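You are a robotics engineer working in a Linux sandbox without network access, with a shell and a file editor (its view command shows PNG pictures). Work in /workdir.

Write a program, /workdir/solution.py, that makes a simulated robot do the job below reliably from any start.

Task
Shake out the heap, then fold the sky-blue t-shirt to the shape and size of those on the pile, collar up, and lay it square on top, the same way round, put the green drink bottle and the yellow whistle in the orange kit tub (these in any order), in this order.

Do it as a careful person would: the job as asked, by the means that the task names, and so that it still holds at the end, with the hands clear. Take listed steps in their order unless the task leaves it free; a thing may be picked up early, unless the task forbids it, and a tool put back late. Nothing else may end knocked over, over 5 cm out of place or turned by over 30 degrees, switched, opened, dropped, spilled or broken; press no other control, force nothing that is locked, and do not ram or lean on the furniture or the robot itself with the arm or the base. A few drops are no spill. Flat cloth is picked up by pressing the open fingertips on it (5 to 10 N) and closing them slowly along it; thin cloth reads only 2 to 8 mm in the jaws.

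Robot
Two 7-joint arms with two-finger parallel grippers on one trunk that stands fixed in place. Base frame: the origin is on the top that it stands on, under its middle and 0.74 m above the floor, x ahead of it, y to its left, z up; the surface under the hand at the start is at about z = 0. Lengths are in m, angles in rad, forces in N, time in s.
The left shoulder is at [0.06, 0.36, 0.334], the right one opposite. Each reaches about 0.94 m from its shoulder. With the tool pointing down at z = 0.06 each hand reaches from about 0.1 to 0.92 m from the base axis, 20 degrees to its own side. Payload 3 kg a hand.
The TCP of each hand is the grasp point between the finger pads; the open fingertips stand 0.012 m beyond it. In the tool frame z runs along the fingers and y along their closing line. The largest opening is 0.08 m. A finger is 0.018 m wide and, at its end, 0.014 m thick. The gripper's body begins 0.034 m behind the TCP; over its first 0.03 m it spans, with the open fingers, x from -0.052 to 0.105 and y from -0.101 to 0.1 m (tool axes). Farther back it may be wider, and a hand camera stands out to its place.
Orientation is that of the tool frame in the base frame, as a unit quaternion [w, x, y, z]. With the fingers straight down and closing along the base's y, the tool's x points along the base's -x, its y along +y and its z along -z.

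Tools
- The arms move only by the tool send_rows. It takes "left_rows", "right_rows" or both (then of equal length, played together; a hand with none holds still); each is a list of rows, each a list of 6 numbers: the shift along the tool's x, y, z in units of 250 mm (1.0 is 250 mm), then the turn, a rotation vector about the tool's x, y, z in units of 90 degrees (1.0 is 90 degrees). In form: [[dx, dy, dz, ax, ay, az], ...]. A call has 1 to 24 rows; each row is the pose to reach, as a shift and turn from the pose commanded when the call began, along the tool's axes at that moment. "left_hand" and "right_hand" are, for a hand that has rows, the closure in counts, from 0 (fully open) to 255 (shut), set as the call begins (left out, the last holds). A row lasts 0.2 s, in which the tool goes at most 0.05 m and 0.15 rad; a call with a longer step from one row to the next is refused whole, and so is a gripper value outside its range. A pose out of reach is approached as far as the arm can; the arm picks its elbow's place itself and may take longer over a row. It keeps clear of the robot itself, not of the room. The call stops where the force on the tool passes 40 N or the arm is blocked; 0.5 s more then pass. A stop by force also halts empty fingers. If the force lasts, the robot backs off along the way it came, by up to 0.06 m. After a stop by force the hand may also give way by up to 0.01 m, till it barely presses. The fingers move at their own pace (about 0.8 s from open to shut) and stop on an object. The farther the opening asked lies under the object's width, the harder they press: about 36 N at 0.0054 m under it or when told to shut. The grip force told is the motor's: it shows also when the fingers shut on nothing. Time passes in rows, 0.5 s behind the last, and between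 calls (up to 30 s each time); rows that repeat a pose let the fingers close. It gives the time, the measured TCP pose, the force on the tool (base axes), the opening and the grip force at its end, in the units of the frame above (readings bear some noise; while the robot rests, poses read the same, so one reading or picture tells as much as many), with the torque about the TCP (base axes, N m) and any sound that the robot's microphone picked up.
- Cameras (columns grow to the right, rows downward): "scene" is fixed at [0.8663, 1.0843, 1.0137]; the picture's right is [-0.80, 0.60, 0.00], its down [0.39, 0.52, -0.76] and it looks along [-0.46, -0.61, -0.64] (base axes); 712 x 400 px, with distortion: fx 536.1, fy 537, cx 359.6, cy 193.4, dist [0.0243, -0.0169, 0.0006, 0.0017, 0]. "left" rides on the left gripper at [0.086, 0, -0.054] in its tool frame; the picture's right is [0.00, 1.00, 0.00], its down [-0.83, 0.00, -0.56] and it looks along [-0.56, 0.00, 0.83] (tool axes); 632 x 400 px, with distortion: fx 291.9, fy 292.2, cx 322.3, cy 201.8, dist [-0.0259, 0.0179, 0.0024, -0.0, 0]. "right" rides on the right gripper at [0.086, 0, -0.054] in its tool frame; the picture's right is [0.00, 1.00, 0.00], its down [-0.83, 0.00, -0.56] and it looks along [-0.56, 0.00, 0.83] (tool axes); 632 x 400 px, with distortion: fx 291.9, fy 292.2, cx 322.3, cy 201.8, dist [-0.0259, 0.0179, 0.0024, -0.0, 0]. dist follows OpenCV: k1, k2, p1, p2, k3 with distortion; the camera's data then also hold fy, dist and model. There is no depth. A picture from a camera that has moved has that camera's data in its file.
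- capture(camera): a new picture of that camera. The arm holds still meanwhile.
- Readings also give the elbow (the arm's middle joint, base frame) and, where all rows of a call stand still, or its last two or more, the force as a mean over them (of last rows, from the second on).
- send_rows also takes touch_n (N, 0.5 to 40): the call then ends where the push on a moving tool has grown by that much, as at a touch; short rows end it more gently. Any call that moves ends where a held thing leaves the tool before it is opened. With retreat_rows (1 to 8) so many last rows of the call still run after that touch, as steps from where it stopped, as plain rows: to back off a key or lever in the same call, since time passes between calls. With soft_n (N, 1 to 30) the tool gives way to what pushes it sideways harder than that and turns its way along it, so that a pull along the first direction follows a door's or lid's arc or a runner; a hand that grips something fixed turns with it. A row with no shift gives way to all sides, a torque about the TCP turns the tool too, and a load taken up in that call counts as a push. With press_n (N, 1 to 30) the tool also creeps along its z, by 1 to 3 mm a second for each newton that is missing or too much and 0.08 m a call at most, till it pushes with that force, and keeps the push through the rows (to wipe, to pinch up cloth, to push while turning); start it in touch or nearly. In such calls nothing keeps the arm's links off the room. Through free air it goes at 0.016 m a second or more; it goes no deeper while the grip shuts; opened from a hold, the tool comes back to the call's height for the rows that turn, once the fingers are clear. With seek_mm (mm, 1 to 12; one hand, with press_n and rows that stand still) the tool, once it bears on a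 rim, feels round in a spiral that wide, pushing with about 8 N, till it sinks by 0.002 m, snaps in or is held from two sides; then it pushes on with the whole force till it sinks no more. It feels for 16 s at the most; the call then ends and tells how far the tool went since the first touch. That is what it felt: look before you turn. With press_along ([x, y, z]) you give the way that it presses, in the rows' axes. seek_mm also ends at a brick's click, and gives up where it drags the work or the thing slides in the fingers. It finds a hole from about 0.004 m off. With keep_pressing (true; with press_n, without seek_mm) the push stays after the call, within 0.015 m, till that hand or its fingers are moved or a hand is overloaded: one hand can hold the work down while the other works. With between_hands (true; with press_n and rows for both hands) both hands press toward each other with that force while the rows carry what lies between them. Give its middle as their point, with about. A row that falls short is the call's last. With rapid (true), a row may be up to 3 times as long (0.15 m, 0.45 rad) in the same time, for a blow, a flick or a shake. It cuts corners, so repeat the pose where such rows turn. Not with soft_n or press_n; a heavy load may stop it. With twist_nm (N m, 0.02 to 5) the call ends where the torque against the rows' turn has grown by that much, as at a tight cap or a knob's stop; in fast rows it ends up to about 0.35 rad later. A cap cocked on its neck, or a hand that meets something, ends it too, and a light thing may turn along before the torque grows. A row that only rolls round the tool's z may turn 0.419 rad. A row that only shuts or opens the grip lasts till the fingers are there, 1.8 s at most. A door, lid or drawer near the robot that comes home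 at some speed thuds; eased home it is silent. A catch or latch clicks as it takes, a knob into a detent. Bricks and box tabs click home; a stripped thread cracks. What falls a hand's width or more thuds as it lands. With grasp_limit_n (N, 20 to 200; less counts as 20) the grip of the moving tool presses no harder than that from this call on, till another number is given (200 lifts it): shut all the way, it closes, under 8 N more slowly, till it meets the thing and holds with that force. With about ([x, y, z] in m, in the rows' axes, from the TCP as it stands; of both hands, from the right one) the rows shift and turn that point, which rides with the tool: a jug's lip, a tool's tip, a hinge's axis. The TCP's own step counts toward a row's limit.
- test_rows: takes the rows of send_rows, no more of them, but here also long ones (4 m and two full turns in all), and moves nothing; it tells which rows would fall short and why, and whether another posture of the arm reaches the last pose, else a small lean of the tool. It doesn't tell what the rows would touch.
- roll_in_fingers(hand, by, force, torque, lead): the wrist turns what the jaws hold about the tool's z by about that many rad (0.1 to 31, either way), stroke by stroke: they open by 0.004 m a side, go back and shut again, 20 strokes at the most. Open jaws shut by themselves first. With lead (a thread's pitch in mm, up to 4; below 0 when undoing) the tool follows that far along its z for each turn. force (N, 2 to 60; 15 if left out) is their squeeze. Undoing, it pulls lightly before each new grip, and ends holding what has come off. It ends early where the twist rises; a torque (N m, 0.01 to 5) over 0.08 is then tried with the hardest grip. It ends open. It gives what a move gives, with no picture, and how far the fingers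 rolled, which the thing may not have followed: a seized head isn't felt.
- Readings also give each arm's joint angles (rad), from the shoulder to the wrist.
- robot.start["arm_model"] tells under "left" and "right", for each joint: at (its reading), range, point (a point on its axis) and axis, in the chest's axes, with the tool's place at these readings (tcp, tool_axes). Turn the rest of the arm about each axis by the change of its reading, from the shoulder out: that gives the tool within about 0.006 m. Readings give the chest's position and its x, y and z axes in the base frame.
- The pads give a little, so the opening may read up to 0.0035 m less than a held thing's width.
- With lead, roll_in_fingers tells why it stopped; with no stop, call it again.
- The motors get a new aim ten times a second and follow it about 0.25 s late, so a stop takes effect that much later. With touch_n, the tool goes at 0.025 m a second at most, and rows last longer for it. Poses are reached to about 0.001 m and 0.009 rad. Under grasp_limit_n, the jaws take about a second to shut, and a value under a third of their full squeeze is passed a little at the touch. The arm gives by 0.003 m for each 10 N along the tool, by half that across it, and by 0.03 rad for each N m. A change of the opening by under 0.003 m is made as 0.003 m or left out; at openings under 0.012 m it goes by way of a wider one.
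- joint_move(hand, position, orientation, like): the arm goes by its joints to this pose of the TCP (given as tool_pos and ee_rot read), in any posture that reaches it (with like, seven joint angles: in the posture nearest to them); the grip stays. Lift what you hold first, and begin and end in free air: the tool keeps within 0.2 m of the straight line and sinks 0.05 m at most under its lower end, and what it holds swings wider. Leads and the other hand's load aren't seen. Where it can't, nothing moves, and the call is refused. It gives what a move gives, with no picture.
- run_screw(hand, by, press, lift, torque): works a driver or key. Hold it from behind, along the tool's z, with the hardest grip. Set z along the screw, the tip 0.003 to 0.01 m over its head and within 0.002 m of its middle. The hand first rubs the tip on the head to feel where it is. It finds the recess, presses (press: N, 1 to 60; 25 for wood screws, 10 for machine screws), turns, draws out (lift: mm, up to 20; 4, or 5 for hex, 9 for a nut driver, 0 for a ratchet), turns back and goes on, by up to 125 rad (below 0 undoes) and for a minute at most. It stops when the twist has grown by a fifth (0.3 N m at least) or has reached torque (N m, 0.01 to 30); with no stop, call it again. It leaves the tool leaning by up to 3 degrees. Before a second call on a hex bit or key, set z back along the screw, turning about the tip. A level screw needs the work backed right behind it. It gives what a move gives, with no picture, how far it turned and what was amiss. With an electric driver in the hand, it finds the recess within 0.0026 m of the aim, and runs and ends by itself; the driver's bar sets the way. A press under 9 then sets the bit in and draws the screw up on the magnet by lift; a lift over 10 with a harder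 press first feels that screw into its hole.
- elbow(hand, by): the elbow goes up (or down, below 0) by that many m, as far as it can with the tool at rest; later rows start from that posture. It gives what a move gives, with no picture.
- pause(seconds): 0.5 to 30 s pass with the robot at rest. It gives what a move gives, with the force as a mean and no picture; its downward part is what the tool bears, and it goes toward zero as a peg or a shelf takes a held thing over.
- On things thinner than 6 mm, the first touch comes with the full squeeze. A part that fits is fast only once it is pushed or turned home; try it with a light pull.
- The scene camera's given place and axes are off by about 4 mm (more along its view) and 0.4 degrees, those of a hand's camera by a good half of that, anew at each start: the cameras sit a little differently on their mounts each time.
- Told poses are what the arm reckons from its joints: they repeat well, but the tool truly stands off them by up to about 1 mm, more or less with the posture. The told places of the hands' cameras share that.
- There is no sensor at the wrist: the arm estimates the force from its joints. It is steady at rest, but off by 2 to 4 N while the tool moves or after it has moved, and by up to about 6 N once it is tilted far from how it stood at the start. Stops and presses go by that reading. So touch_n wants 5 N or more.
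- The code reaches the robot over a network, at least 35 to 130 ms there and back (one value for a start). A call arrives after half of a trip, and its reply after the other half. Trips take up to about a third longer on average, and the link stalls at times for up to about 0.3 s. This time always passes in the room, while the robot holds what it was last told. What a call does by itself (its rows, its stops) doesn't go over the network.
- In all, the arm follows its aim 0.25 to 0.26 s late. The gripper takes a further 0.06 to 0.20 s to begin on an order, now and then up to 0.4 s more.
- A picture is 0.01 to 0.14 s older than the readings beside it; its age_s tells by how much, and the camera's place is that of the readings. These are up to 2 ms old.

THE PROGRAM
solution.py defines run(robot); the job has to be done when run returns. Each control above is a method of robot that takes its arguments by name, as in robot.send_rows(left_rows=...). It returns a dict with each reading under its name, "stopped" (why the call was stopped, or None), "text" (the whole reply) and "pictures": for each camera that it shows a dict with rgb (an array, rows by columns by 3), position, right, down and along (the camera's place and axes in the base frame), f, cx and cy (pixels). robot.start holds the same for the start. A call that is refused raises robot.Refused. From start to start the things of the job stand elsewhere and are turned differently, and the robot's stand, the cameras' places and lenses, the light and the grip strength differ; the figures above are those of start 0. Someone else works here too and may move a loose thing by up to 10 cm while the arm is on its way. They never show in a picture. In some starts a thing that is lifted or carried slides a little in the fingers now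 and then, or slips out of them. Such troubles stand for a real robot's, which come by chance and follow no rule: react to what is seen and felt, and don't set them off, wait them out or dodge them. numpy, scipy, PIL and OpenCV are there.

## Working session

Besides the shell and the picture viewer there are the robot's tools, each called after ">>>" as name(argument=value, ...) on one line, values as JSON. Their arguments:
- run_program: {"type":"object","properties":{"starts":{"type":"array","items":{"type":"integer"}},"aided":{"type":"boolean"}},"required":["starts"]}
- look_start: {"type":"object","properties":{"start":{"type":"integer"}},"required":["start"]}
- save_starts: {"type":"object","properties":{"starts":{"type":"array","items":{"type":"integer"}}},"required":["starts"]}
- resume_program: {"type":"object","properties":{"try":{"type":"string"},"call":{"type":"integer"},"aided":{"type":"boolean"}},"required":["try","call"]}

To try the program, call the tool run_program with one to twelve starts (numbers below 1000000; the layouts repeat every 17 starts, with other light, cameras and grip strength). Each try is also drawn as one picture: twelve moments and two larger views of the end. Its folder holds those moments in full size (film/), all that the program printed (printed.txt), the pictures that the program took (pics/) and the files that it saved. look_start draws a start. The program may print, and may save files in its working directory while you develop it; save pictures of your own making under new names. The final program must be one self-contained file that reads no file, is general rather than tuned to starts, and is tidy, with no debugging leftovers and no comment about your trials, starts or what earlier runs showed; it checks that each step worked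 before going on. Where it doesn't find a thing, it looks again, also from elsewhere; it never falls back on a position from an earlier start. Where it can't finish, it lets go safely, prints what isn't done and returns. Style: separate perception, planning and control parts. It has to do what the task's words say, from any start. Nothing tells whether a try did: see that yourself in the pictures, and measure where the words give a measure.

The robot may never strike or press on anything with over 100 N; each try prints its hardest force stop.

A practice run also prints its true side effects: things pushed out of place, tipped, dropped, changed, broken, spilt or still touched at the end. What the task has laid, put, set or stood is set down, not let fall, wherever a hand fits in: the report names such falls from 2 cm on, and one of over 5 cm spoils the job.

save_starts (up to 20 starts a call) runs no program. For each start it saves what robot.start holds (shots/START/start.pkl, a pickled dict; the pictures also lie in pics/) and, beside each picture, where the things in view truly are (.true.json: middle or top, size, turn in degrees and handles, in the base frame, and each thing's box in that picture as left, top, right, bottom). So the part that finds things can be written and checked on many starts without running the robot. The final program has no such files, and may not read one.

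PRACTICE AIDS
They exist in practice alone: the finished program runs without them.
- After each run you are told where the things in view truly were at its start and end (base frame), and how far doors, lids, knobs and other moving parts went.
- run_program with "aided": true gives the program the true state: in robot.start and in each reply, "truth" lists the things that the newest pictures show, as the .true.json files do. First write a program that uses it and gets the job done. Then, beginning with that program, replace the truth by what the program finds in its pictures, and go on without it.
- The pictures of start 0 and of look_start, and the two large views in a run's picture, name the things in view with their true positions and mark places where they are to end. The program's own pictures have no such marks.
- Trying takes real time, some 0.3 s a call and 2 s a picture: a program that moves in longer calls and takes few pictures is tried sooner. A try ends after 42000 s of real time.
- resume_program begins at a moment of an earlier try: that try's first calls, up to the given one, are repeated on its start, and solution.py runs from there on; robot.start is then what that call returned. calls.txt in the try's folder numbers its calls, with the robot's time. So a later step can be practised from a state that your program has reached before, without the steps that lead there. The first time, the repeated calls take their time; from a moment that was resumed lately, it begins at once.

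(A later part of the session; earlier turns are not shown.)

```bash
cd /workdir/dev; cat src/1_perception.py src/2_map.py
```

```text
# =============================================================================
# Perception
# =============================================================================

# Where the open fingers show in a hand camera (normalised image coordinates, right half).
FINGER_IN_VIEW = np.array([[0.31, 0.19], [0.66, 0.19], [1.2, 0.70], [1.2, 0.9], [0.45, 0.9], [0.31, 0.58]])

# Materials by log(R/G) and log(B/G), both relative to the table's colour.
MATERIALS = {
    "table": lambda r, b: (np.abs(r) < 0.09) & (np.abs(b) < 0.13) & (r + 0.6 * b < 0.095),
    "white": lambda r, b: (r + 0.6 * b > 0.11) & (r > 0) & (r < 0.2) & (b > 0.03) & (b < 0.32),
    "shirt": lambda r, b: (b - r > 0.36) & (r < -0.1) & (b > 0.1),
    "wood": lambda r, b: (r > 0.1) & (r < 0.47) & (b < 0.05) & (b > -0.45),
    "orange": lambda r, b: (r > 0.47) & (b < -0.22),
    "yellow": lambda r, b: (r > 0.02) & (r < 0.40) & (b < -0.52),
    "green": lambda r, b: (r < -0.3) & (b < -0.25),
}


class View:
    """A picture of a hand camera, with the camera's model and its colour cast taken out."""

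    def __init__(self, picture, cast=None):
        self.origin = np.array(picture["position"], float)
        u, _, vt = np.linalg.svd(np.array([picture[k] for k in ("right", "down", "along")], float))
        self.axes = u @ vt
        self.focal = np.array([picture["f"], picture.get("fy", picture["f"])])
        self.centre = np.array([picture["cx"], picture["cy"]])
        self.distortion = np.array(picture.get("dist", [0] * 5), float)
        self.rgb = cv2.GaussianBlur(np.asarray(picture["rgb"], np.float32), (0, 0), 0.8)
        clear = np.ones(self.rgb.shape[:2], np.uint8)
        for side in (-1, 1):
            cv2.fillPoly(clear, [np.int32(FINGER_IN_VIEW * [side, 1] * self.focal + self.centre)], 0)
        self.clear = clear
        self.cast = self._table_colour() if cast is None else cast

    def _table_colour(self):
        """The commonest colour of the surface in front of the robot, as log(R/G) and log(B/G)."""
        top = TopView(self, (0.40, self.origin[1] / 2), (0.24, 0.32), 0.0, 0.006, cast=np.zeros(2))
        colours = np.column_stack([top.red[top.seen], top.blue[top.seen]])
        cast = np.median(colours, axis=0)
        for radius in (0.2, 0.08):
            cast = np.median(colours[np.linalg.norm(colours - cast, axis=1) < radius], axis=0)
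        return cast

    def project(self, points):
        """Pixels of points; those behind the camera fall far outside the picture."""
        local = (np.asarray(points, float) - self.origin) @ self.axes.T
        x, y = (local[..., k] / np.maximum(local[..., 2], 1e-3) for k in (0, 1))
        k1, k2, p1, p2, k3 = self.distortion
        r2 = np.minimum(x * x + y * y, 2.5)
        gain = 1 + r2 * (k1 + r2 * (k2 + r2 * k3))
        bent = np.stack([x * gain + 2 * p1 * x * y + p2 * (r2 + 2 * x * x),
                         y * gain + p1 * (r2 + 2 * y * y) + 2 * p2 * x * y], -1)
        return np.where(local[..., 2:] > 0.01, bent * self.focal + self.centre, -1e4)

    def top(self, centre, half, z=0.0, cell=0.0015):
        return TopView(self, centre, (half, half), z, cell, self.cast)


class TopView:
    """A picture laid onto the level plane at height z; rows run along x, columns along y."""

    def __init__(self, view, centre, half, z, cell, cast):
        self.cell, self.z = cell, z
        self.corner = np.asarray(centre, float)[:2] - half
        shape = np.round(2 * np.asarray(half) / cell).astype(int)
        self.xy = self.corner + cell * np.moveaxis(np.indices(shape), 0, -1)
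        pixels = view.project(np.dstack([self.xy, np.full(shape, z)])).astype(np.float32)
        self.seen = cv2.remap(view.clear, pixels, None, cv2.INTER_NEAREST) > 0
        level = np.log(cv2.remap(view.rgb, pixels, None, cv2.INTER_LINEAR, borderMode=cv2.BORDER_REPLICATE) + 6)
        self.light = level[..., 1]
        self.red = level[..., 0] - self.light - cast[0]
        self.blue = level[..., 2] - self.light - cast[1]

    def mask(self, material):
        return MATERIALS[material](self.red, self.blue) & self.seen

    def blob(self, mask, least_area, bridge=0.0, smooth=0.003):
        """The mask's chief patch near the middle, with its holes filled; None if it is too small."""
        mask = mask.astype(np.uint8)
        for operation, size in ((cv2.MORPH_OPEN, smooth), (cv2.MORPH_CLOSE, bridge)):
            width = 2 * int(size / self.cell / 2) + 1
            mask = cv2.morphologyEx(mask, operation, cv2.getStructuringElement(cv2.MORPH_ELLIPSE, (width, width)))
        labels, count = ndimage.label(mask)
        if count == 0:
            return None
        weight = 1 / (1 + (np.linalg.norm(self.xy - self.xy.mean((0, 1)), axis=-1) / 0.1) ** 4)
        patch = ndimage.binary_fill_holes(labels == 1 + np.argmax(np.bincount(labels.ravel(), weight.ravel())[1:]))
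        return Blob(self, patch) if patch.sum() * self.cell ** 2 >= least_area else None


class Blob:
    """A patch of a top view, with its outline running counter-clockwise."""

    SPACING = 0.002

    def __init__(self, top, patch):
        self.top, self.patch = top, patch
        self.points = top.xy[patch]
        self.area = len(self.points) * top.cell ** 2
        self.centre = self.points.mean(0)
        contours, _ = cv2.findContours(patch.astype(np.uint8), cv2.RETR_EXTERNAL, cv2.CHAIN_APPROX_NONE)
        edge = top.corner + top.cell * max(contours, key=len)[:, 0, ::-1].astype(float)
        if cv2.contourArea(np.float32(edge), oriented=True) < 0:
            edge = edge[::-1]
        self.outline = along_polygon(ndimage.gaussian_filter1d(edge, 1.0, axis=0, mode="wrap"), self.SPACING)
        self.whole = not (patch & ~ndimage.binary_erosion(top.seen, iterations=2)).any()

    def covers(self, points):
        cells = np.round((np.atleast_2d(points) - self.top.corner) / self.top.cell).astype(int)
        inside = ((cells >= 0) & (cells < self.patch.shape)).all(1)
        return inside & self.patch[tuple(np.where(inside[:, None], cells, 0).T)]

    def extreme(self, direction, near, radius):
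        """The outline's outermost point in a direction, among those near a place."""
        distance = np.linalg.norm(self.outline - near, axis=1)
        close = self.outline[distance <= max(radius, distance.min())]
        return close[np.argmax(close @ direction)]

    def nearest_inside(self, point, depth):
        """The point nearest to a place, among those that lie at least that far inside the outline."""
        inner = self.top.xy[ndimage.distance_transform_edt(self.patch) * self.top.cell >= depth]
        return inner[np.argmin(np.linalg.norm(inner - point, axis=1))]

    def stretch(self, first, last):
        """The outline from one index round to another."""
        count = len(self.outline)
        return self.outline[np.arange(first, first + (last - first) % count + 1) % count]

    def corners(self, arm=0.02, least_turn=0.6):
        """Convex corners of the outline: (index, turn, inward direction)."""
        n = int(arm / self.SPACING)
        back, ahead = (np.roll(self.outline, k, 0) - self.outline for k in (n, -n))
        turn = wrap(np.arctan2(ahead[:, 1], ahead[:, 0]) - np.arctan2(-back[:, 1], -back[:, 0]))
        peaks = (turn > least_turn) & (turn == ndimage.maximum_filter1d(turn, 2 * n + 1, mode="wrap"))
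        return [(i, turn[i], unit(unit(back[i]) + unit(ahead[i]))) for i in np.flatnonzero(peaks)]


Box = namedtuple("Box", "frame size")       # of a folded shirt: `along` points from the collar to the fold


def fit_box(blob, angle):
    """The rectangle whose sides follow a blob's edges: its frame (at the middle) and its size."""
    for band in (0.03, 0.012, 0.008):
        local = Frame(blob.centre, angle).local(blob.outline)
        low, high = np.percentile(local, [12, 88], axis=0)
        slopes, weights, edges = [], [], np.array([low, high])
        for k in (0, 1):
            inner = np.abs(local[:, 1 - k] - (low + high)[1 - k] / 2) < 0.42 * (high - low)[1 - k]
            for end in (0, 1):
                side = local[inner & (np.abs(local[:, k] - edges[end, k]) < band)]
                if len(side) > 10:
                    edges[end, k] = np.median(side[:, k])
                    slopes.append(np.polyfit(side[:, 1 - k], side[:, k], 1)[0] * (2 * k - 1))
                    weights.append(len(side) ** 2)
        middle = Frame(blob.centre, angle).world(edges.mean(0))
        angle += np.average(slopes, weights=weights) if slopes else 0.0
    return Frame(middle, wrap(angle)), edges[1] - edges[0]


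def bounding_box(blob, angle):
    """Like `fit_box`, but round the blob's outermost points."""
    frame, _ = fit_box(blob, angle)
    low, high = np.percentile(frame.local(blob.outline), [1.5, 98.5], axis=0)
    return Box(frame.shifted(*(low + high) / 2), high - low)


def edge_point(blob, frame, axis, sign, level):
    """The outermost point of a blob along a frame's axis, where the other coordinate is `level`."""
    local = frame.local(blob.points)
    off = np.abs(local[:, 1 - axis] - level)
    row = local[off < off.min() + 0.004]
    point = row.mean(0)
    point[axis] = sign * np.max(sign * row[:, axis])
    return frame.world(point)


def long_axis(blob):
    (_, _), (w, h), degrees = cv2.minAreaRect(np.float32(blob.outline))
    return np.radians(degrees) + (0 if w > h else np.pi / 2)


# --- The shirt ---

def find_shirt(view, near, z=0.003):
    top = view.top(near, 0.42, z)
    return top.blob(top.mask("shirt"), 0.008, bridge=0.006)


def shows_print(shirt, hem):
    """Whether the foot of the white number, which is on the front, shows at its place above the hem."""
    top = shirt.top
    across, along = np.moveaxis(hem.local(top.xy), -1, 0)
    zone = (np.abs(across) < 0.05) & (along > 0.16) & (along < 0.243)
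    pale = zone & ~top.mask("shirt") & ~top.mask("table") & (top.light > np.median(top.light[shirt.patch]) + 0.1)
    return ndimage.binary_opening(pale, iterations=2).sum() * top.cell ** 2 > 1.5e-4


def farthest_corners(shirt):
    """The two sharp corners that lie farthest apart, each as (point, inward direction)."""
    corners = shirt.corners(0.014, 0.3)

    def merit(pair):
        (i, turn_i, _), (j, turn_j, _) = pair
        return norm(shirt.outline[i] - shirt.outline[j]) + 0.025 * (min(turn_i, 1.3) + min(turn_j, 1.3))

    pair = max(((a, b) for k, a in enumerate(corners) for b in corners[:k]), key=merit)
    return [(shirt.outline[i], inward) for i, _, inward in pair]


def neighbouring_corners(shirt):
    """Two pairs of corners: each of the farthest two, with the corner that stands out most beside them."""
    ends = farthest_corners(shirt)
    line = Frame(ends[0][0], bearing(ends[1][0] - ends[0][0]))
    i, _, inward = max(shirt.corners(0.014, 0.3), key=lambda corner: abs(line.local(shirt.outline[corner[0]])[0]))
    ends.sort(key=lambda end: -norm(end[0] - shirt.outline[i]))
    return [[end, (shirt.outline[i], inward)] for end in ends]


def find_hem(shirt):
    """A straight edge as long as the hem with cloth behind it: its two corners, or None."""
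    outline = shirt.outline
    corners = {i for arm in (0.03, 0.05) for i, _, _ in shirt.corners(arm, 0.65)}
    best, best_merit = None, 0.0
    for i in corners:
        for j in corners:
            length = norm(outline[j] - outline[i])
            if not 0.27 < length < 0.36:
                continue
            edge = Frame((outline[i] + outline[j]) / 2, bearing(outline[j] - outline[i]) + np.pi / 2)
            bulge = np.abs(edge.local(shirt.stretch(i, j))[:, 1]).max()
            if bulge > 0.035:
                continue
            across, along = np.meshgrid(np.linspace(-0.13, 0.13, 9), np.linspace(0.04, 0.2, 7))
            filled = shirt.covers(edge.world(np.column_stack([across.ravel(), along.ravel()]))).mean()
            beside = shirt.covers(edge.world([[s * 0.2, v] for s in (-1, 1) for v in (0.03, 0.07, 0.11, 0.15)]))
            merit = 2 * filled - 0.6 * beside.mean() - 4 * bulge - 4 * abs(length - 2 * HEM_HALF) - 1.45
            if merit > best_merit:
                best, best_merit = (edge, outline[i], outline[j]), merit
    if best is None:
        return None
    edge = best[0]
    return [shirt.extreme(sign * edge.across - edge.along, corner, 0.03) for sign, corner in zip((-1, 1), best[1:])]


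def hem_frame(corners):
    return Frame((corners[0] + corners[1]) / 2, bearing(corners[1] - corners[0]) + np.pi / 2)


def find_neck(shirt, near):
    """The neck's notch in the outline, as a frame between its corners that points outward; or None."""
    outline, notches = shirt.outline, []
    hull = np.sort(cv2.convexHull(np.float32(outline), returnPoints=False).ravel())
    for i, j in zip(hull, np.roll(hull, -1)):
        chord = Frame((outline[i] + outline[j]) / 2, bearing(outline[j] - outline[i]) - np.pi / 2)
        depth = -chord.local(shirt.stretch(i, j))[:, 1].min()
        if abs(norm(outline[j] - outline[i]) - NECK_WIDTH) < 0.02 and depth > 0.006 and norm(chord.origin - near) < 0.08:
            notches.append(chord)
    return min(notches, key=lambda notch: norm(notch.origin - near), default=None)


def fit_flat_shirt(shirt, hem):
    """The frame of a shirt that lies flat, from the middle of the hem through the neck; None if it is not flat."""
    neck = find_neck(shirt, hem.world([0, SHIRT_LENGTH]))
    if neck is None or norm(neck.origin - hem.origin) < SHIRT_LENGTH - 0.024:
        return None
    frame = Frame(hem.origin, bearing(neck.origin - hem.origin))
    square = all(abs(wrap(end.angle - frame.angle)) < 0.15 for end in (hem, neck))
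    body = along_polygon(np.vstack([SHIRT_BODY, SHIRT_BODY[::-1] * [-1, 1]]), 0.01)
    return frame if square and shirt.covers(frame.world(body)).mean() > 0.97 else None


def fit_folded_side(shirt, frame, across):
    """The frame, shifted and turned so that the edge of the side folded in runs at `across`."""
    local = frame.local(shirt.outline)
    edge = local[(np.abs(local[:, 0] - across) < 0.045) & (local[:, 1] > 0.05) & (local[:, 1] < 0.36)]
    if len(edge) < 100:
        return None
    slope, offset = np.polyfit(edge[:, 1], edge[:, 0], 1)
    return Frame(frame.world([offset - across, 0]), frame.angle - slope)


def side_points(table, shirt, frame, side):
    """Where to take one side of the shirt: at its hem corner, and at the tip of its sleeve or as near as there is room."""
    corner = frame.local(shirt.extreme(side * frame.across - frame.along, frame.world([side * HEM_HALF, 0]), 0.06))
    tip = frame.local(shirt.extreme(side * frame.across + 0.2 * frame.along, frame.world([side * 0.2, 0.33]), 0.1))
    hem, sleeve = (edge_point(shirt, frame, 0, side, along) for along in (corner[1] + CORNER_INSET, tip[1] - CORNER_INSET))
    inward = sleeve - side * np.linspace(0, 0.04, 9)[:, None] * frame.across
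    return hem, inward[np.argmax(np.minimum(table.room(table.finger_room, inward), 0.02))]


def end_points(shirt, box):
    """Where two hands take the far end of a shirt whose sides are folded in; None if that end is ragged."""
    half = max(box.size[0] / 2 - 0.017, NARROWEST)

    def shortfall(shift):
        ends = [edge_point(shirt, box.frame, 1, 1, shift + side * (half + 0.004)) for side in (-1, 1)]
        return box.size[1] / 2 - box.frame.local(ends)[:, 1].min()

    shift = min(np.linspace(-0.02, 0.02, 11), key=lambda shift: shortfall(shift) + 0.7 * abs(shift))
    points = np.array([edge_point(shirt, box.frame, 1, 1, shift + side * half) for side in (-1, 1)])
    return points if box.size[1] / 2 - box.frame.local(points)[:, 1].min() < 0.035 else None


# --- The pile ---

PILE_SHADE = np.array([0.006, 0.008])       # the rounded, shaded rim that does not show as white


def pile_patch(top, with_shirt=False):
    """The white cloth of the pile, and if asked the shirt on it."""
    bases = np.min([np.linalg.norm(top.xy - s, axis=-1) for s in SHOULDER.values()], axis=0) < 0.1
    pale = top.mask("white") & ~bases & (top.light > np.median(top.light[top.mask("table")]) - 0.1)
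    return top.blob(pale | (top.mask("shirt") & with_shirt), 0.012, bridge=0.008, smooth=0.009)


def find_pile_middle(view, near):
    """The middle of the pile, whether or not the shirt lies on it."""
    blob = pile_patch(view.top(near, 0.24, PILE_TOP), with_shirt=True)
    return blob.centre if blob is not None and blob.whole else None


def find_pile(view, near):
    """The top shirt of the pile, if it is wholly in view."""
    blob = pile_patch(view.top(near, 0.24, PILE_TOP - 0.012))
    if blob is None or not blob.whole:
        return None
    frame, size = bounding_box(blob, long_axis(blob))
    if not (0.15 < size[0] < 0.24 and 0.18 < size[1] < 0.29):
        return None
    # The neckline shows as a dark seam near one end.
    light = blob.top.light
    seams = np.maximum(cv2.GaussianBlur(light, (0, 0), 7) - cv2.GaussianBlur(light, (0, 0), 1.5), 0)
    across, along = np.moveaxis(frame.local(blob.top.xy), -1, 0)
    middle = (np.abs(across) < 0.05) & ndimage.binary_erosion(blob.patch, iterations=4)
    darkness = [np.mean(seams[middle & (np.abs(along - end * (size[1] / 2 - 0.045)) < 0.035)] ** 2) for end in (-1, 1)]
    return Box(Frame(frame.origin, wrap(frame.angle + np.pi * (darkness[1] > darkness[0]))), size + PILE_SHADE)



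def overhang(shirt, frame):
    """How far any part of a folded shirt sticks out from the rectangle that holds its bulk."""
    points = frame.local(shirt.points)
    low, high = np.percentile(points, [3, 97], axis=0)
    return float(np.max(np.abs(points - (low + high) / 2) - (high - low) / 2 / 0.94))


def stack_fault(shirt, pile):
    """What is amiss with the folded shirt on the pile, or None."""
    box, top = bounding_box(shirt, pile.frame.angle), shirt.top
    edges = np.percentile(pile.frame.local(shirt.outline), [1.5, 98.5], axis=0)
    white = ndimage.binary_opening(top.mask("white"), iterations=2) & (np.linalg.norm(top.xy - pile.frame.origin, axis=-1) < 0.17)
    if np.abs(box.size - pile.size).max() > EDGE_TOLERANCE:
        return "it is not of the pile's size"
    if np.abs(edges - [-pile.size / 2, pile.size / 2]).max() > EDGE_TOLERANCE or (white & ~shirt.patch).sum() * top.cell ** 2 > 0.005:
        return "its edges are not over the pile's"
    if overhang(shirt, box.frame) > OVERHANG:
        return "a part of it sticks out"
    if not (white & shirt.patch).any():
        return "its front is not on top"
    return None

# --- The table and what stands on it ---

class TableMap:
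    """What covers each cell of the table, and how far each cell is from obstacles."""

    CELL = 0.005
    MIDDLE, HALF = np.array([0.35, 0.0]), np.array([0.6, 1.0])
    KINDS = ("unseen", "other", "table", "shirt", "wood", "white", "orange", "yellow", "green")

    def __init__(self, views):
        tops = [TopView(v, self.MIDDLE, self.HALF, 0.0, self.CELL, v.cast) for v in views]
        self.xy = tops[0].xy
        self.kind = np.zeros(self.xy.shape[:2], int)
        nearest = np.full(self.kind.shape, np.inf)
        for view, top in zip(views, tops):
            slant = np.where(top.seen, np.linalg.norm(self.xy - view.origin[:2], axis=-1), np.inf)
            kind = np.ones_like(self.kind)
            for number, name in enumerate(self.KINDS[2:], 2):
                kind[top.mask(name)] = number
            self.kind = np.where(slant < nearest, kind, self.kind)
            nearest = np.minimum(nearest, slant)

        surface = self.patch(self.of("table"), 0.1)
        if surface is None:
            raise Trouble("the table top is not in view")
        self.low, self.high = self.xy[surface].min(0), self.xy[surface].max(0)
        self.low[0] = min(self.low[0], 0.0)
        self.middle = np.array([0.43, np.clip((self.low[1] + self.high[1]) / 2, -0.06, 0.06)])
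        self.on_table = ((self.xy >= self.low) & (self.xy <= self.high)).all(-1)
        self.robot = np.min([np.linalg.norm(self.xy - s, axis=-1) - 0.1 for s in SHOULDER.values()]
                            + [np.linalg.norm(self.xy, axis=-1) - 0.06], axis=0) < 0

        # Whatever stands beside the table may be tall.
        beside = (self.xy[..., 1] < self.low[1] - 0.05) | (self.xy[..., 1] > self.high[1] + 0.05)
        things = self.on_table & ndimage.binary_opening(~self.of("unseen", "table", "shirt"), iterations=2)
        # The hand's body just clears the pile's rounded edge.
        raised = self.on_table & (ndimage.binary_dilation(ndimage.binary_opening(self.of("orange", "green")))
                                  | ndimage.binary_erosion(self.of("white"), iterations=3))
        self.cloth_room = self._distance(things | self.robot | ~self.on_table)
        self.finger_room = self._distance(things | self.robot | beside)
        self.hand_room = self._distance(raised | self.robot | beside)

    def _distance(self, blocked):
        return (ndimage.distance_transform_edt(~blocked) - ndimage.distance_transform_edt(blocked)) * self.CELL

    def with_pile(self, frame):
        """A copy of the map with the pile standing in that frame as well."""
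        board = (np.abs(frame.local(self.xy)) < PILE_BOARD / 2).all(-1)
        later, distance = copy(self), self._distance(board)
        later.cloth_room = np.minimum(self.cloth_room, distance)
        later.hand_room = np.minimum(self.hand_room, distance + 0.01)
        return later

    def of(self, *names):
        return np.isin(self.kind, [self.KINDS.index(name) for name in names])

    def patch(self, mask, least_area):
        labels, count = ndimage.label(ndimage.binary_opening(mask))
        sizes = np.bincount(labels.ravel())[1:] * self.CELL ** 2
        return labels == 1 + np.argmax(sizes) if count and sizes.max() >= least_area else None

    def spot(self, material, least_area):
        """Roughly where a thing of that material is, or None."""
        patch = self.patch(self.of(material) & self.on_table & ~self.robot, least_area)
        return None if patch is None else self.xy[patch].mean(0)

    def room(self, field, points):
        cells = np.round((np.asarray(points)[..., :2] - self.xy[0, 0]) / self.CELL).astype(int)
        return field[np.clip(cells[..., 0], 0, field.shape[0] - 1), np.clip(cells[..., 1], 0, field.shape[1] - 1)]

    def hand_clearance(self, points, yaw):
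        """How far the body of a hand at table level stays from all that stands higher than it."""
        heading, closing = toward(yaw), toward(yaw + np.pi / 2)
        return np.min([self.room(self.hand_room, points + a * heading + b * closing) - radius
                       for a, b, radius in HAND_BODY], axis=0)
```

```bash
cd /workdir; cat dev/batch.py; cat solution.py; cat dev/ed.py; grep -c "out of reach" runs/019_start*/log.txt; grep -h "out of reach" runs/019_start*/log.txt | cut -c1-220 | head -30
```

```text
import sys; sys.path.insert(0,'/workdir/dev')
from spy import *
import main as M
def batch(robot,variant,limit,redo=False):
    LIMIT[0]=limit
    for k,v in variant.items(): setattr(M,k,v)
    for n in ('item','pile','pile_middle'): tell(M.Eyes,n)
    for n in ('plan_folding_site','plan_first_site','plan_pile_shift','find_hem','fit_flat_shirt','fit_folded_side','shows_print','side_points','bounding_box','end_points'): tell(M,n)
    tell(M,'plan_side_lay',lambda r:(r[0],r[1],r[3])); tell(M.Arms,'pinch'); tell(M.Arms,'push')
    fault=M.stack_fault; forced=['forced']*redo
    def stack_fault(shirt,pile):
        e=np.percentile(pile.frame.local(shirt.outline),[1.5,98.5],axis=0); r=fault(shirt,pile)
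        print('STACKED',np.round(1000*(e-[-pile.size/2,pile.size/2])).ravel(),r); return r or (forced.pop() if forced else None)
    M.stack_fault=stack_fault
    M.run(robot)
import sys; sys.path.insert(0,'/workdir/dev')
from batch import *
a=dict(FLAP_LAYERS=(2,4)); b=dict(FLAP_COMB=.028,FLAP_LAYERS=(2,3)); c=dict(FLAP_COMB=.035,FLAP_RISE=.008,FLAP_LAYERS=(2,3)); d=dict(c,SIDE_BEND=.008)
V={340:a,355:b,344:c,349:d,351:a,345:b,348:c,353:d,354:a,356:b,343:c,346:d}
@logged
def run(robot): batch(robot,V[start_no()],7500,start_no() in (343,346))
def sub(p,pairs):
    s=open(p).read()
    for a,b in pairs:
        assert s.count(a)==1,(p,a,s.count(a))
        s=s.replace(a,b)
    open(p,'w').write(s)
def cut(p,a,b,new):
    s=open(p).read(); assert s.count(a)==1,(a,s.count(a)); i=s.index(a); j=s.index(b,i) if b else len(s)
    open(p,'w').write(s[:i]+new+s[j:])
H,E,MAP,K,P,C,J=['/workdir/dev/src/'+n for n in ('0_head.py','1_perception.py','2_map.py','3_kit.py','4_planning.py','5_control.py','6_job.py')]
runs/019_start340/log.txt:5
runs/019_start343/log.txt:0
runs/019_start344/log.txt:0
runs/019_start345/log.txt:0
runs/019_start346/log.txt:0
runs/019_start348/log.txt:0
runs/019_start349/log.txt:0
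runs/019_start351/log.txt:0
runs/019_start353/log.txt:0
runs/019_start354/log.txt:0
runs/019_start355/log.txt:3
runs/019_start356/log.txt:2
      ['left hand out of reach, approached as far as the arm can: row 2 (row 2: the arm would meet the other arm; short by 0.023 m and 0.0 rad)']
      ['left hand out of reach, approached as far as the arm can: row 1 (row 1: joint 6, 7 at its end (1 is at the shoulder); short by 0.013 m and 0.0 rad)']
      ['left hand out of reach, approached as far as the arm can: row 2 (row 2: joint 5, 6, 7 at its end (1 is at the shoulder); short by 0.083 m and 0.192 rad)']
      ['left hand out of reach, approached as far as the arm can: row 1 (row 1: joint 5, 6, 7 at its end (1 is at the shoulder); short by 0.059 m and 0.017 rad)']
      ['left hand out of reach, approached as far as the arm can: row 1 (row 1: joint 5, 6, 7 at its end (1 is at the shoulder); short by 0.029 m and 0.0 rad)']
      ['left hand out of reach, approached as far as the arm can: row 3 (row 3: the arm would meet the other arm; short by 0.011 m and 0.0 rad)', 'stops so far: 1, the hardest at 48 N']
      ['left hand out of reach, approached as far as the arm can: row 3 (row 3: the arm would meet the other arm; short by 0.021 m and 0.0 rad)', 'stops so far: 1, the hardest at 48 N']
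      ["left hand out of reach, approached as far as the arm can: row 13 (row 13: the arm would meet the robot's body; short by 0.023 m and 0.017 rad)", 'stops so far: 2, the hardest at 48 N']
      ['left hand out of reach, approached as far as the arm can: row 5 (row 5: the arm would meet the other arm; short by 0.083 m and 0.0 rad)']
      ['left hand out of reach, approached as far as the arm can: row 1 (row 1: the arm would meet the other arm; short by 0.012 m and 0.017 rad)']
```

```bash
cd /workdir; grep -n -B4 -A1 "out of reach" runs/019_start340/log.txt | cut -c1-230; echo ======; grep -n -B4 -A2 "out of reach" runs/019_start355/log.txt | cut -c1-230
```

```text
230-  >> end_points [[ 0.397 -0.138]
231- [ 0.29  -0.03 ]]
232-[126] pinch/hover/travel t=268.6 real=4800 L=[ 0.303 -0.017  0.13 ] F=[-2 -1 -1] g=0.0446 q=0.3 0.1 0.7 R=[ 0.41  -0.124  0.131] F=[ 1  2 -1] g=0.045 q=0.6 0.0 -0.0
233-[127] <genexpr>/_pinch_both/g/pinch t=270.1 real=4807 L=[ 0.304 -0.016  0.088] F=[-1  0 -2] g=0.0446 q=0.4 0.2 0.5 R=[ 0.41  -0.124  0.066] F=[ 2  0 -1] g=0.045 q=0.5 0.2 0.1
234:      ['left hand out of reach, approached as far as the arm can: row 2 (row 2: the arm would meet the other arm; short by 0.023 m and 0.0 rad)']
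235-  >> pinch False
--
260-[142] bring/_push/g/push t=305.6 real=5246 L=[0.297 0.602 0.019] F=[-6  2  9] g=0.0796 q=1.8 -0.4 -2.6
261-[143] bring/_push/g/push t=306.9 real=5252 L=[0.287 0.603 0.117] F=[-1  0 -3] g=0.0796 q=1.0 -0.6 -1.8
262-  >> push True
263-[144] look/travel t=307.9 real=5255 L=[0.288 0.602 0.177] F=[ 0  0 -3] g=0.0796 q=0.8 -0.4 -1.6
264:      ['left hand out of reach, approached as far as the arm can: row 1 (row 1: joint 6, 7 at its end (1 is at the shoulder); short by 0.013 m and 0.0 rad)']
265-[145] look/travel t=308.9 real=5258 L=[0.288 0.601 0.189] F=[-1 -1 -3] g=0.0796 q=0.7 -0.3 -1.5
266:      ['left hand out of reach, approached as far as the arm can: row 2 (row 2: joint 5, 6, 7 at its end (1 is at the shoulder); short by 0.083 m and 0.192 rad)']
267-[146] look/travel/_unwind t=309.7 real=5261 L=[0.288 0.601 0.19 ] F=[-1  0 -2] g=0.0796 q=0.7 -0.3 -1.5
268:      ['left hand out of reach, approached as far as the arm can: row 1 (row 1: joint 5, 6, 7 at its end (1 is at the shoulder); short by 0.059 m and 0.017 rad)']
269-[147] look/travel/_unwind t=310.5 real=5263 L=[0.291 0.604 0.192] F=[-1  0  0] g=0.0796 q=0.7 -0.3 -1.5
270:      ['left hand out of reach, approached as far as the arm can: row 1 (row 1: joint 5, 6, 7 at its end (1 is at the shoulder); short by 0.029 m and 0.0 rad)']
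271-[148] look/travel/_unwind/_repose t=316.4 real=5282 L=[0.36 0.43 0.5 ] F=[ 0  0 -1] g=0.0796 q=-0.2 -0.8 0.0 joint_move
======
148-      ['stops so far: 1, the hardest at 48 N']
149-[69] _pinch_both/g/pinch/_lift_elbow/_repose t=131.2 real=2331 L=[ 0.232 -0.022  0.13 ] F=[ 1 -1  1] g=0.045 q=-0.1 0.0 1.2 joint_move
150-      ['stops so far: 1, the hardest at 48 N']
151-[70] <genexpr>/_pinch_both/g/pinch t=132.8 real=2342 L=[ 0.232 -0.022  0.047] F=[1 1 0] g=0.045 q=0.5 0.4 0.5 R=[ 0.34  -0.134  0.035] F=[-1 -1  1] g=0.0447 q=0.5 0.3 0.2
152:      ['left hand out of reach, approached as far as the arm can: row 3 (row 3: the arm would meet the other arm; short by 0.011 m and 0.0 rad)', 'stops so far: 1, the hardest at 48 N']
153-[71] <genexpr>/_pinch_both/g/pinch t=133.9 real=2365 L=[ 0.232 -0.022  0.044] F=[0 2 2] g=0.045 q=0.5 0.4 0.5 R=[ 0.34  -0.134  0.033] F=[-1  0 -1] g=0.0447 q=0.5 0.3 0.2
154-      ['stops so far: 1, the hardest at 48 N']
--
169-         h0 [0.547, 0.234, 0.016] h1 [0.58, 0.181, 0.021] s2 [0.401, -0.075, 0.028] s3 [0.349, 0.01, 0.036] n [0.268, -0.089, 0.002] open 0.51 top 0.036
170-[77] pinch/hover/travel t=142.5 real=2528 L=[ 0.232 -0.023  0.131] F=[0 0 1] g=0.045 q=-0.0 0.0 1.1 R=[ 0.34  -0.128  0.131] F=[0 1 0] g=0.0449 q=0.5 -0.1 0.2
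171-      ['stops so far: 1, the hardest at 48 N']
172-[78] <genexpr>/_pinch_both/g/pinch t=144.2 real=2539 L=[ 0.232 -0.023  0.057] F=[0 0 1] g=0.045 q=0.4 0.3 0.6 R=[ 0.34  -0.128  0.035] F=[ 0 -1 -1] g=0.0449 q=0.4 0.3 0.2
173:      ['left hand out of reach, approached as far as the arm can: row 3 (row 3: the arm would meet the other arm; short by 0.021 m and 0.0 rad)', 'stops so far: 1, the hardest at 48 N']
174-  >> pinch False
175-[79] <genexpr>/_pinch_both/let_go/squeeze t=145.4 real=2564 L=[ 0.232 -0.023  0.057] F=[0 0 1] g=0.04 q=0.4 0.3 0.6 R=[ 0.34  -0.128  0.036] F=[ 0  0 -1] g=0.0399 q=0.4 0.3 0.3
--
295-[125] do/spread/_lay_by_side/_hang_and_lay t=262.6 real=4660 L=[0.235 0.175 0.44 ] F=[ 1  0 -1] g=0.0034 q=-1.4 1.2 2.6 R=[ 0.369 -0.056  0.44 ] F=[ 1 -1 -1] g=0.0069 q=0.7 -0.4 0.1
296-      ['stops so far: 2, the hardest at 48 N']
297-         h0 [0.241, 0.223, 0.423] h1 [0.369, -0.028, 0.378] s2 [0.418, -0.072, 0.191] s3 [0.185, 0.18, 0.123] n [0.313, -0.027, 0.105] open 0.16 top 0.442
298-[126] do/spread/_lay_by_side/_hang_and_lay t=265.8 real=4733 L=[0.327 0.228 0.192] F=[0 0 0] g=0.0034 q=-1.7 1.1 1.9 R=[0.476 0.006 0.177] F=[-2  0 -2] g=0.0068 q=0.6 0.2 0.1
299:      ["left hand out of reach, approached as far as the arm can: row 13 (row 13: the arm would meet the robot's body; short by 0.023 m and 0.017 rad)", 'stops so far: 2, the hardest at 48 N']
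300-         h0 [0.333, 0.275, 0.175] h1 [0.465, 0.031, 0.111] s2 [0.441, 0.012, 0.001] s3 [0.151, 0.17, 0.007] n [0.266, -0.061, 0.002] open 0.5 top 0.193
301-[127] do/spread/_lay_by_side/_hang_and_lay t=268.3 real=4803 L=[0.483 0.319 0.019] F=[ 0 -2  2] g=0.0034 q=-1.2 0.9 1.0 R=[0.617 0.087 0.019] F=[-1  0 -1] g=0.0068 q=0.6 0.9 0.1
```

```bash
cd /workdir; cat dev/spy.py | head -80; cat dev/t_job.py | head -80; cat dev/src/3_kit.py
```

```text
"""Practice harness: logs every call, with the true state when there is one."""
import sys,time,os,re,traceback,inspect,pickle
import numpy as np
np.set_printoptions(precision=3,suppress=True,linewidth=200)
def start_no(): return int(re.search(r'start(\d+)',os.getcwd()).group(1))
LIMIT=[None]
class Spy:
    def __init__(s,robot,limit=None):
        s.r=robot; s.start=robot.start; s.Refused=robot.Refused; s.n=0; s.t0=time.time(); s.truth={}; s.shown=None; s.limit=limit; s.hist=[]; s.calls=[('start',{},{k:v for k,v in robot.start.items() if k not in ('pictures','truth')})]
        s.see(robot.start)
    def see(s,r):
        for t in r.get('truth') or []: s.truth[t['name']]=t
    def __getattr__(s,name):
        f=getattr(s.r,name)
        def call(**kw):
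            who='/'.join(fr.function for fr in inspect.stack(0)[1:6][::-1] if fr.function not in ('move','go','<lambda>','<listcomp>','inspect','_search','run','_over'))
            if LIMIT[0] and time.time()-s.t0>LIMIT[0]: raise TimeoutError('practice time limit')
            r=f(**kw); s.n+=1; s.see(r); s.calls.append((name,kw,{k:v for k,v in r.items() if k not in ('pictures','truth')})); pickle.dump(s.calls,open('calls.pkl','wb'))
            if name=='capture': print(f'[{s.n}] capture {kw["camera"]} {who}')
            elif 'left_tool_pos' in r:
                hs=[h for h in ('left','right') if h+'_rows' in kw or kw.get('hand')==h]
                print(f"[{s.n}] {who} t={r['t']} real={time.time()-s.t0:.0f} "+' '.join(f"{h[0].upper()}={np.array(r[h+'_tool_pos'])} F={np.round(r[h+'_force']).astype(int)} g={r[h+'_finger_gap']} q={' '.join('%.1f'%v for v in r[h+'_joint angles'][:3])}" for h in hs)+(f" STOP={r['stopped']}" if r['stopped'] else '')+(' '+name if name!='send_rows' else ''))
                extra=[x for x in r['text'].split('\n') if x and not x.startswith(('left_','right_','chest','t:','left joints','right joints','taken'))]
                if extra and not r['stopped']: print('     ',[e[:200] for e in extra])
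            else: print(f'[{s.n}] {name}',r['text'][:200])
            sh=s.truth.get('sky-blue t-shirt')
            if sh:
                line='h0 %s h1 %s s2 %s s3 %s n %s open %s top %s'%(*sh['own_corners'],sh.get('neck'),sh['lies_open'],sh['top_z'])
                if line!=s.shown and name!='capture': print('        ',line); s.shown=line
            if name=='capture': s.hist.append((s.n,dict(s.truth))); pickle.dump(s.hist,open('truth.pkl','wb'))
            return r
        return call
def logged(f):
    def run(robot):
        out=sys.stdout; sys.stdout=open('log.txt','w',buffering=1)
        try: f(Spy(robot)); msg='ok'
        except Exception: traceback.print_exc(file=sys.stdout); msg=traceback.format_exc()[-200:]
        sys.stdout=out; print(msg)
    return run
def tell(obj,name,fmt=lambda r:r):
    f=getattr(obj,name)
    def g(*a,**k):
        r=f(*a,**k); print('  >>',name,None if r is None else fmt(r)); return r
    setattr(obj,name,g)
import sys,importlib,time,glob; sys.path.insert(0,'/workdir/dev')
import numpy as np
from mock import Mock
from t_plan import parked_views,piles
import main as M, stub
PL=piles()
for k in map(int,sys.argv[1:]):
    importlib.reload(M); t0=time.time(); R=Mock(k); V=parked_views(k)
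    arms=M.Arms(R); arms.picture=lambda h:None; eyes=M.Eyes(arms); eyes.table=M.TableMap(V)
    box=[M.Box(M.Frame(*PL[k]),np.array([0.189,0.229]))]; eyes.pile=lambda near=None:box[0] if near is None else M.Box(M.Frame(near,PL[k][1]),box[0].size)
    def heap(near,h,z):
        s=eyes.table.spot('shirt',0.008); eyes.arms.look(s,h); return max([M.find_shirt(v,s) for v in V if M.find_shirt(v,s)],key=lambda b:b.area)
    print('start',k); stub.rehearse(M,eyes,heap)
    P=M.PileWork(arms,eyes); W=M.ShirtWork(arms,eyes,P)
    try: W.do(); P.put_back()
    except M.Trouble as e: print('TROUBLE',e)
    print('  calls',R.n,'t %.0f'%R.t,'cpu %.0f'%(time.time()-t0),'bad',len(R.bad),[b for i,b in enumerate(R.bad) if i==0 or R.bad[i-1][0]!=b[0]])
# --- The kit ---

# `frame` has its origin where the thing is grasped, at height z, and `along` toward cap or mouthpiece.
# `round` tells that it is round there, seen from above.
Item = namedtuple("Item", "frame z round")
RING = toward(np.linspace(0, 2 * np.pi, 24, endpoint=False)).T


def fit_solid(view, blob, solid, guesses):
    """The frame in which a solid (points: across, along, z) shows the blob's hull, and the misfit."""
    seen = (blob.outline @ RING.T).max(0)
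    scale = ((view.origin[2] - blob.top.z) / (view.origin[2] - solid[:, 2]))[:, None]

    def misfit(q):
        shown = view.origin[:2] + scale * (Frame(q[:2], q[2]).world(solid[:, :2]) - view.origin[:2])
        return (shown @ RING.T).max(0) - seen

    best = min((least_squares(misfit, np.r_[blob.centre, angle], loss="soft_l1", f_scale=0.002, x_scale=[1, 1, 10])
                for angle in guesses), key=lambda fit: fit.cost)
    return Frame(best.x[:2], wrap(best.x[2])), float(np.mean(np.abs(best.fun)))


def find_tub(view, near):
    """The tub's frame; `along` runs its long way."""
    top = view.top(near, 0.24, TUB_RIM)
    blob = top.blob(top.mask("orange"), 0.008, bridge=0.012, smooth=0.004)
    if blob is None or not blob.whole:
        return None
    corners = centred_rectangle(TUB_SIZE - 0.024)
    rim = (corners[:, None] + 0.012 * RING).reshape(-1, 2)
    solid = np.array([at(p, z) for p in rim for z in (TUB_FLOOR, TUB_RIM)])
    frame, misfit = fit_solid(view, blob, solid, [long_axis(blob)])
    return frame if misfit < 0.005 else None


def support_under(view, point):
    """The height of what a standing thing stands on: the table or a board."""
    top = view.top(point, 0.045, BOARD_TOP)
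    return BOARD_TOP if top.mask("wood").sum() > 0.35 * top.mask("table").sum() else 0.0


def find_bottle(view, near):
    top = view.top(near, 0.24, 0.05)
    green = top.mask("green")
    close = ndimage.distance_transform_edt(~ndimage.binary_opening(green)) * top.cell < 0.06
    blob = top.blob(green | (top.mask("white") & close), 0.002, bridge=0.008, smooth=0.005)
    if blob is None or not blob.whole or (green & blob.patch).sum() * top.cell ** 2 < 1e-4:
        return None
    rings = np.array([[*(radius * spoke), height] for height, radius in BOTTLE_PROFILE for spoke in RING])
    upright, upright_misfit = fit_solid(view, blob, rings + [0, 0, BOARD_TOP / 2], [0.0])
    lying, lying_misfit = fit_solid(view, blob, rings[:, [0, 2, 1]] + [0, -BOTTLE_MIDDLE, BOTTLE_RADIUS],
                                    long_axis(blob) + np.array([0, np.pi]))
    if min(upright_misfit, lying_misfit) > 0.008:
        return None
    if upright_misfit < lying_misfit:
        return Item(Frame(upright.origin, 0.0), support_under(view, upright.origin) + BOTTLE_CAP, True)
    return Item(lying, BOTTLE_RADIUS, False)


def find_whistle(view, near):
    top = view.top(near, 0.22, 0.016, 0.001)
    blob = top.blob(top.mask("yellow"), 2.5e-4, bridge=0.004, smooth=0.004)
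    if blob is None or not blob.whole:
        return None
    depth = ndimage.distance_transform_edt(blob.patch)
    chamber = top.xy[depth > 0.85 * depth.max()].mean(0)
    axis = np.linalg.eigh(np.cov(blob.points.T))[1][:, 1]
    return Item(Frame(chamber, bearing(axis * np.sign(axis @ (blob.centre - chamber) + 1e-9))), 0.016, True)


def spot_in_tub(view, near, z, materials):
    """Where a picture shows one of the materials inside the tub, at about that height; or None."""
    tub = find_tub(view, near)
    if tub is None:
        return None
    top = view.top(tub.origin, 0.11, z)
    inside = (np.abs(tub.local(top.xy)) < TUB_SIZE / 2 - 0.01).all(-1)
    shown = ndimage.binary_opening(inside & np.any([top.mask(material) for material in materials], axis=0), iterations=2)
    return top.xy[shown].mean(0) if shown.sum() * top.cell ** 2 > 2.5e-4 else None


def shows_at(view, point, z, materials):
    """Whether a picture shows one of the materials at a place."""
    top = view.top(point, 0.006, z, 0.001)
    return np.any([top.mask(material) for material in materials], axis=0).mean() > 0.5
```

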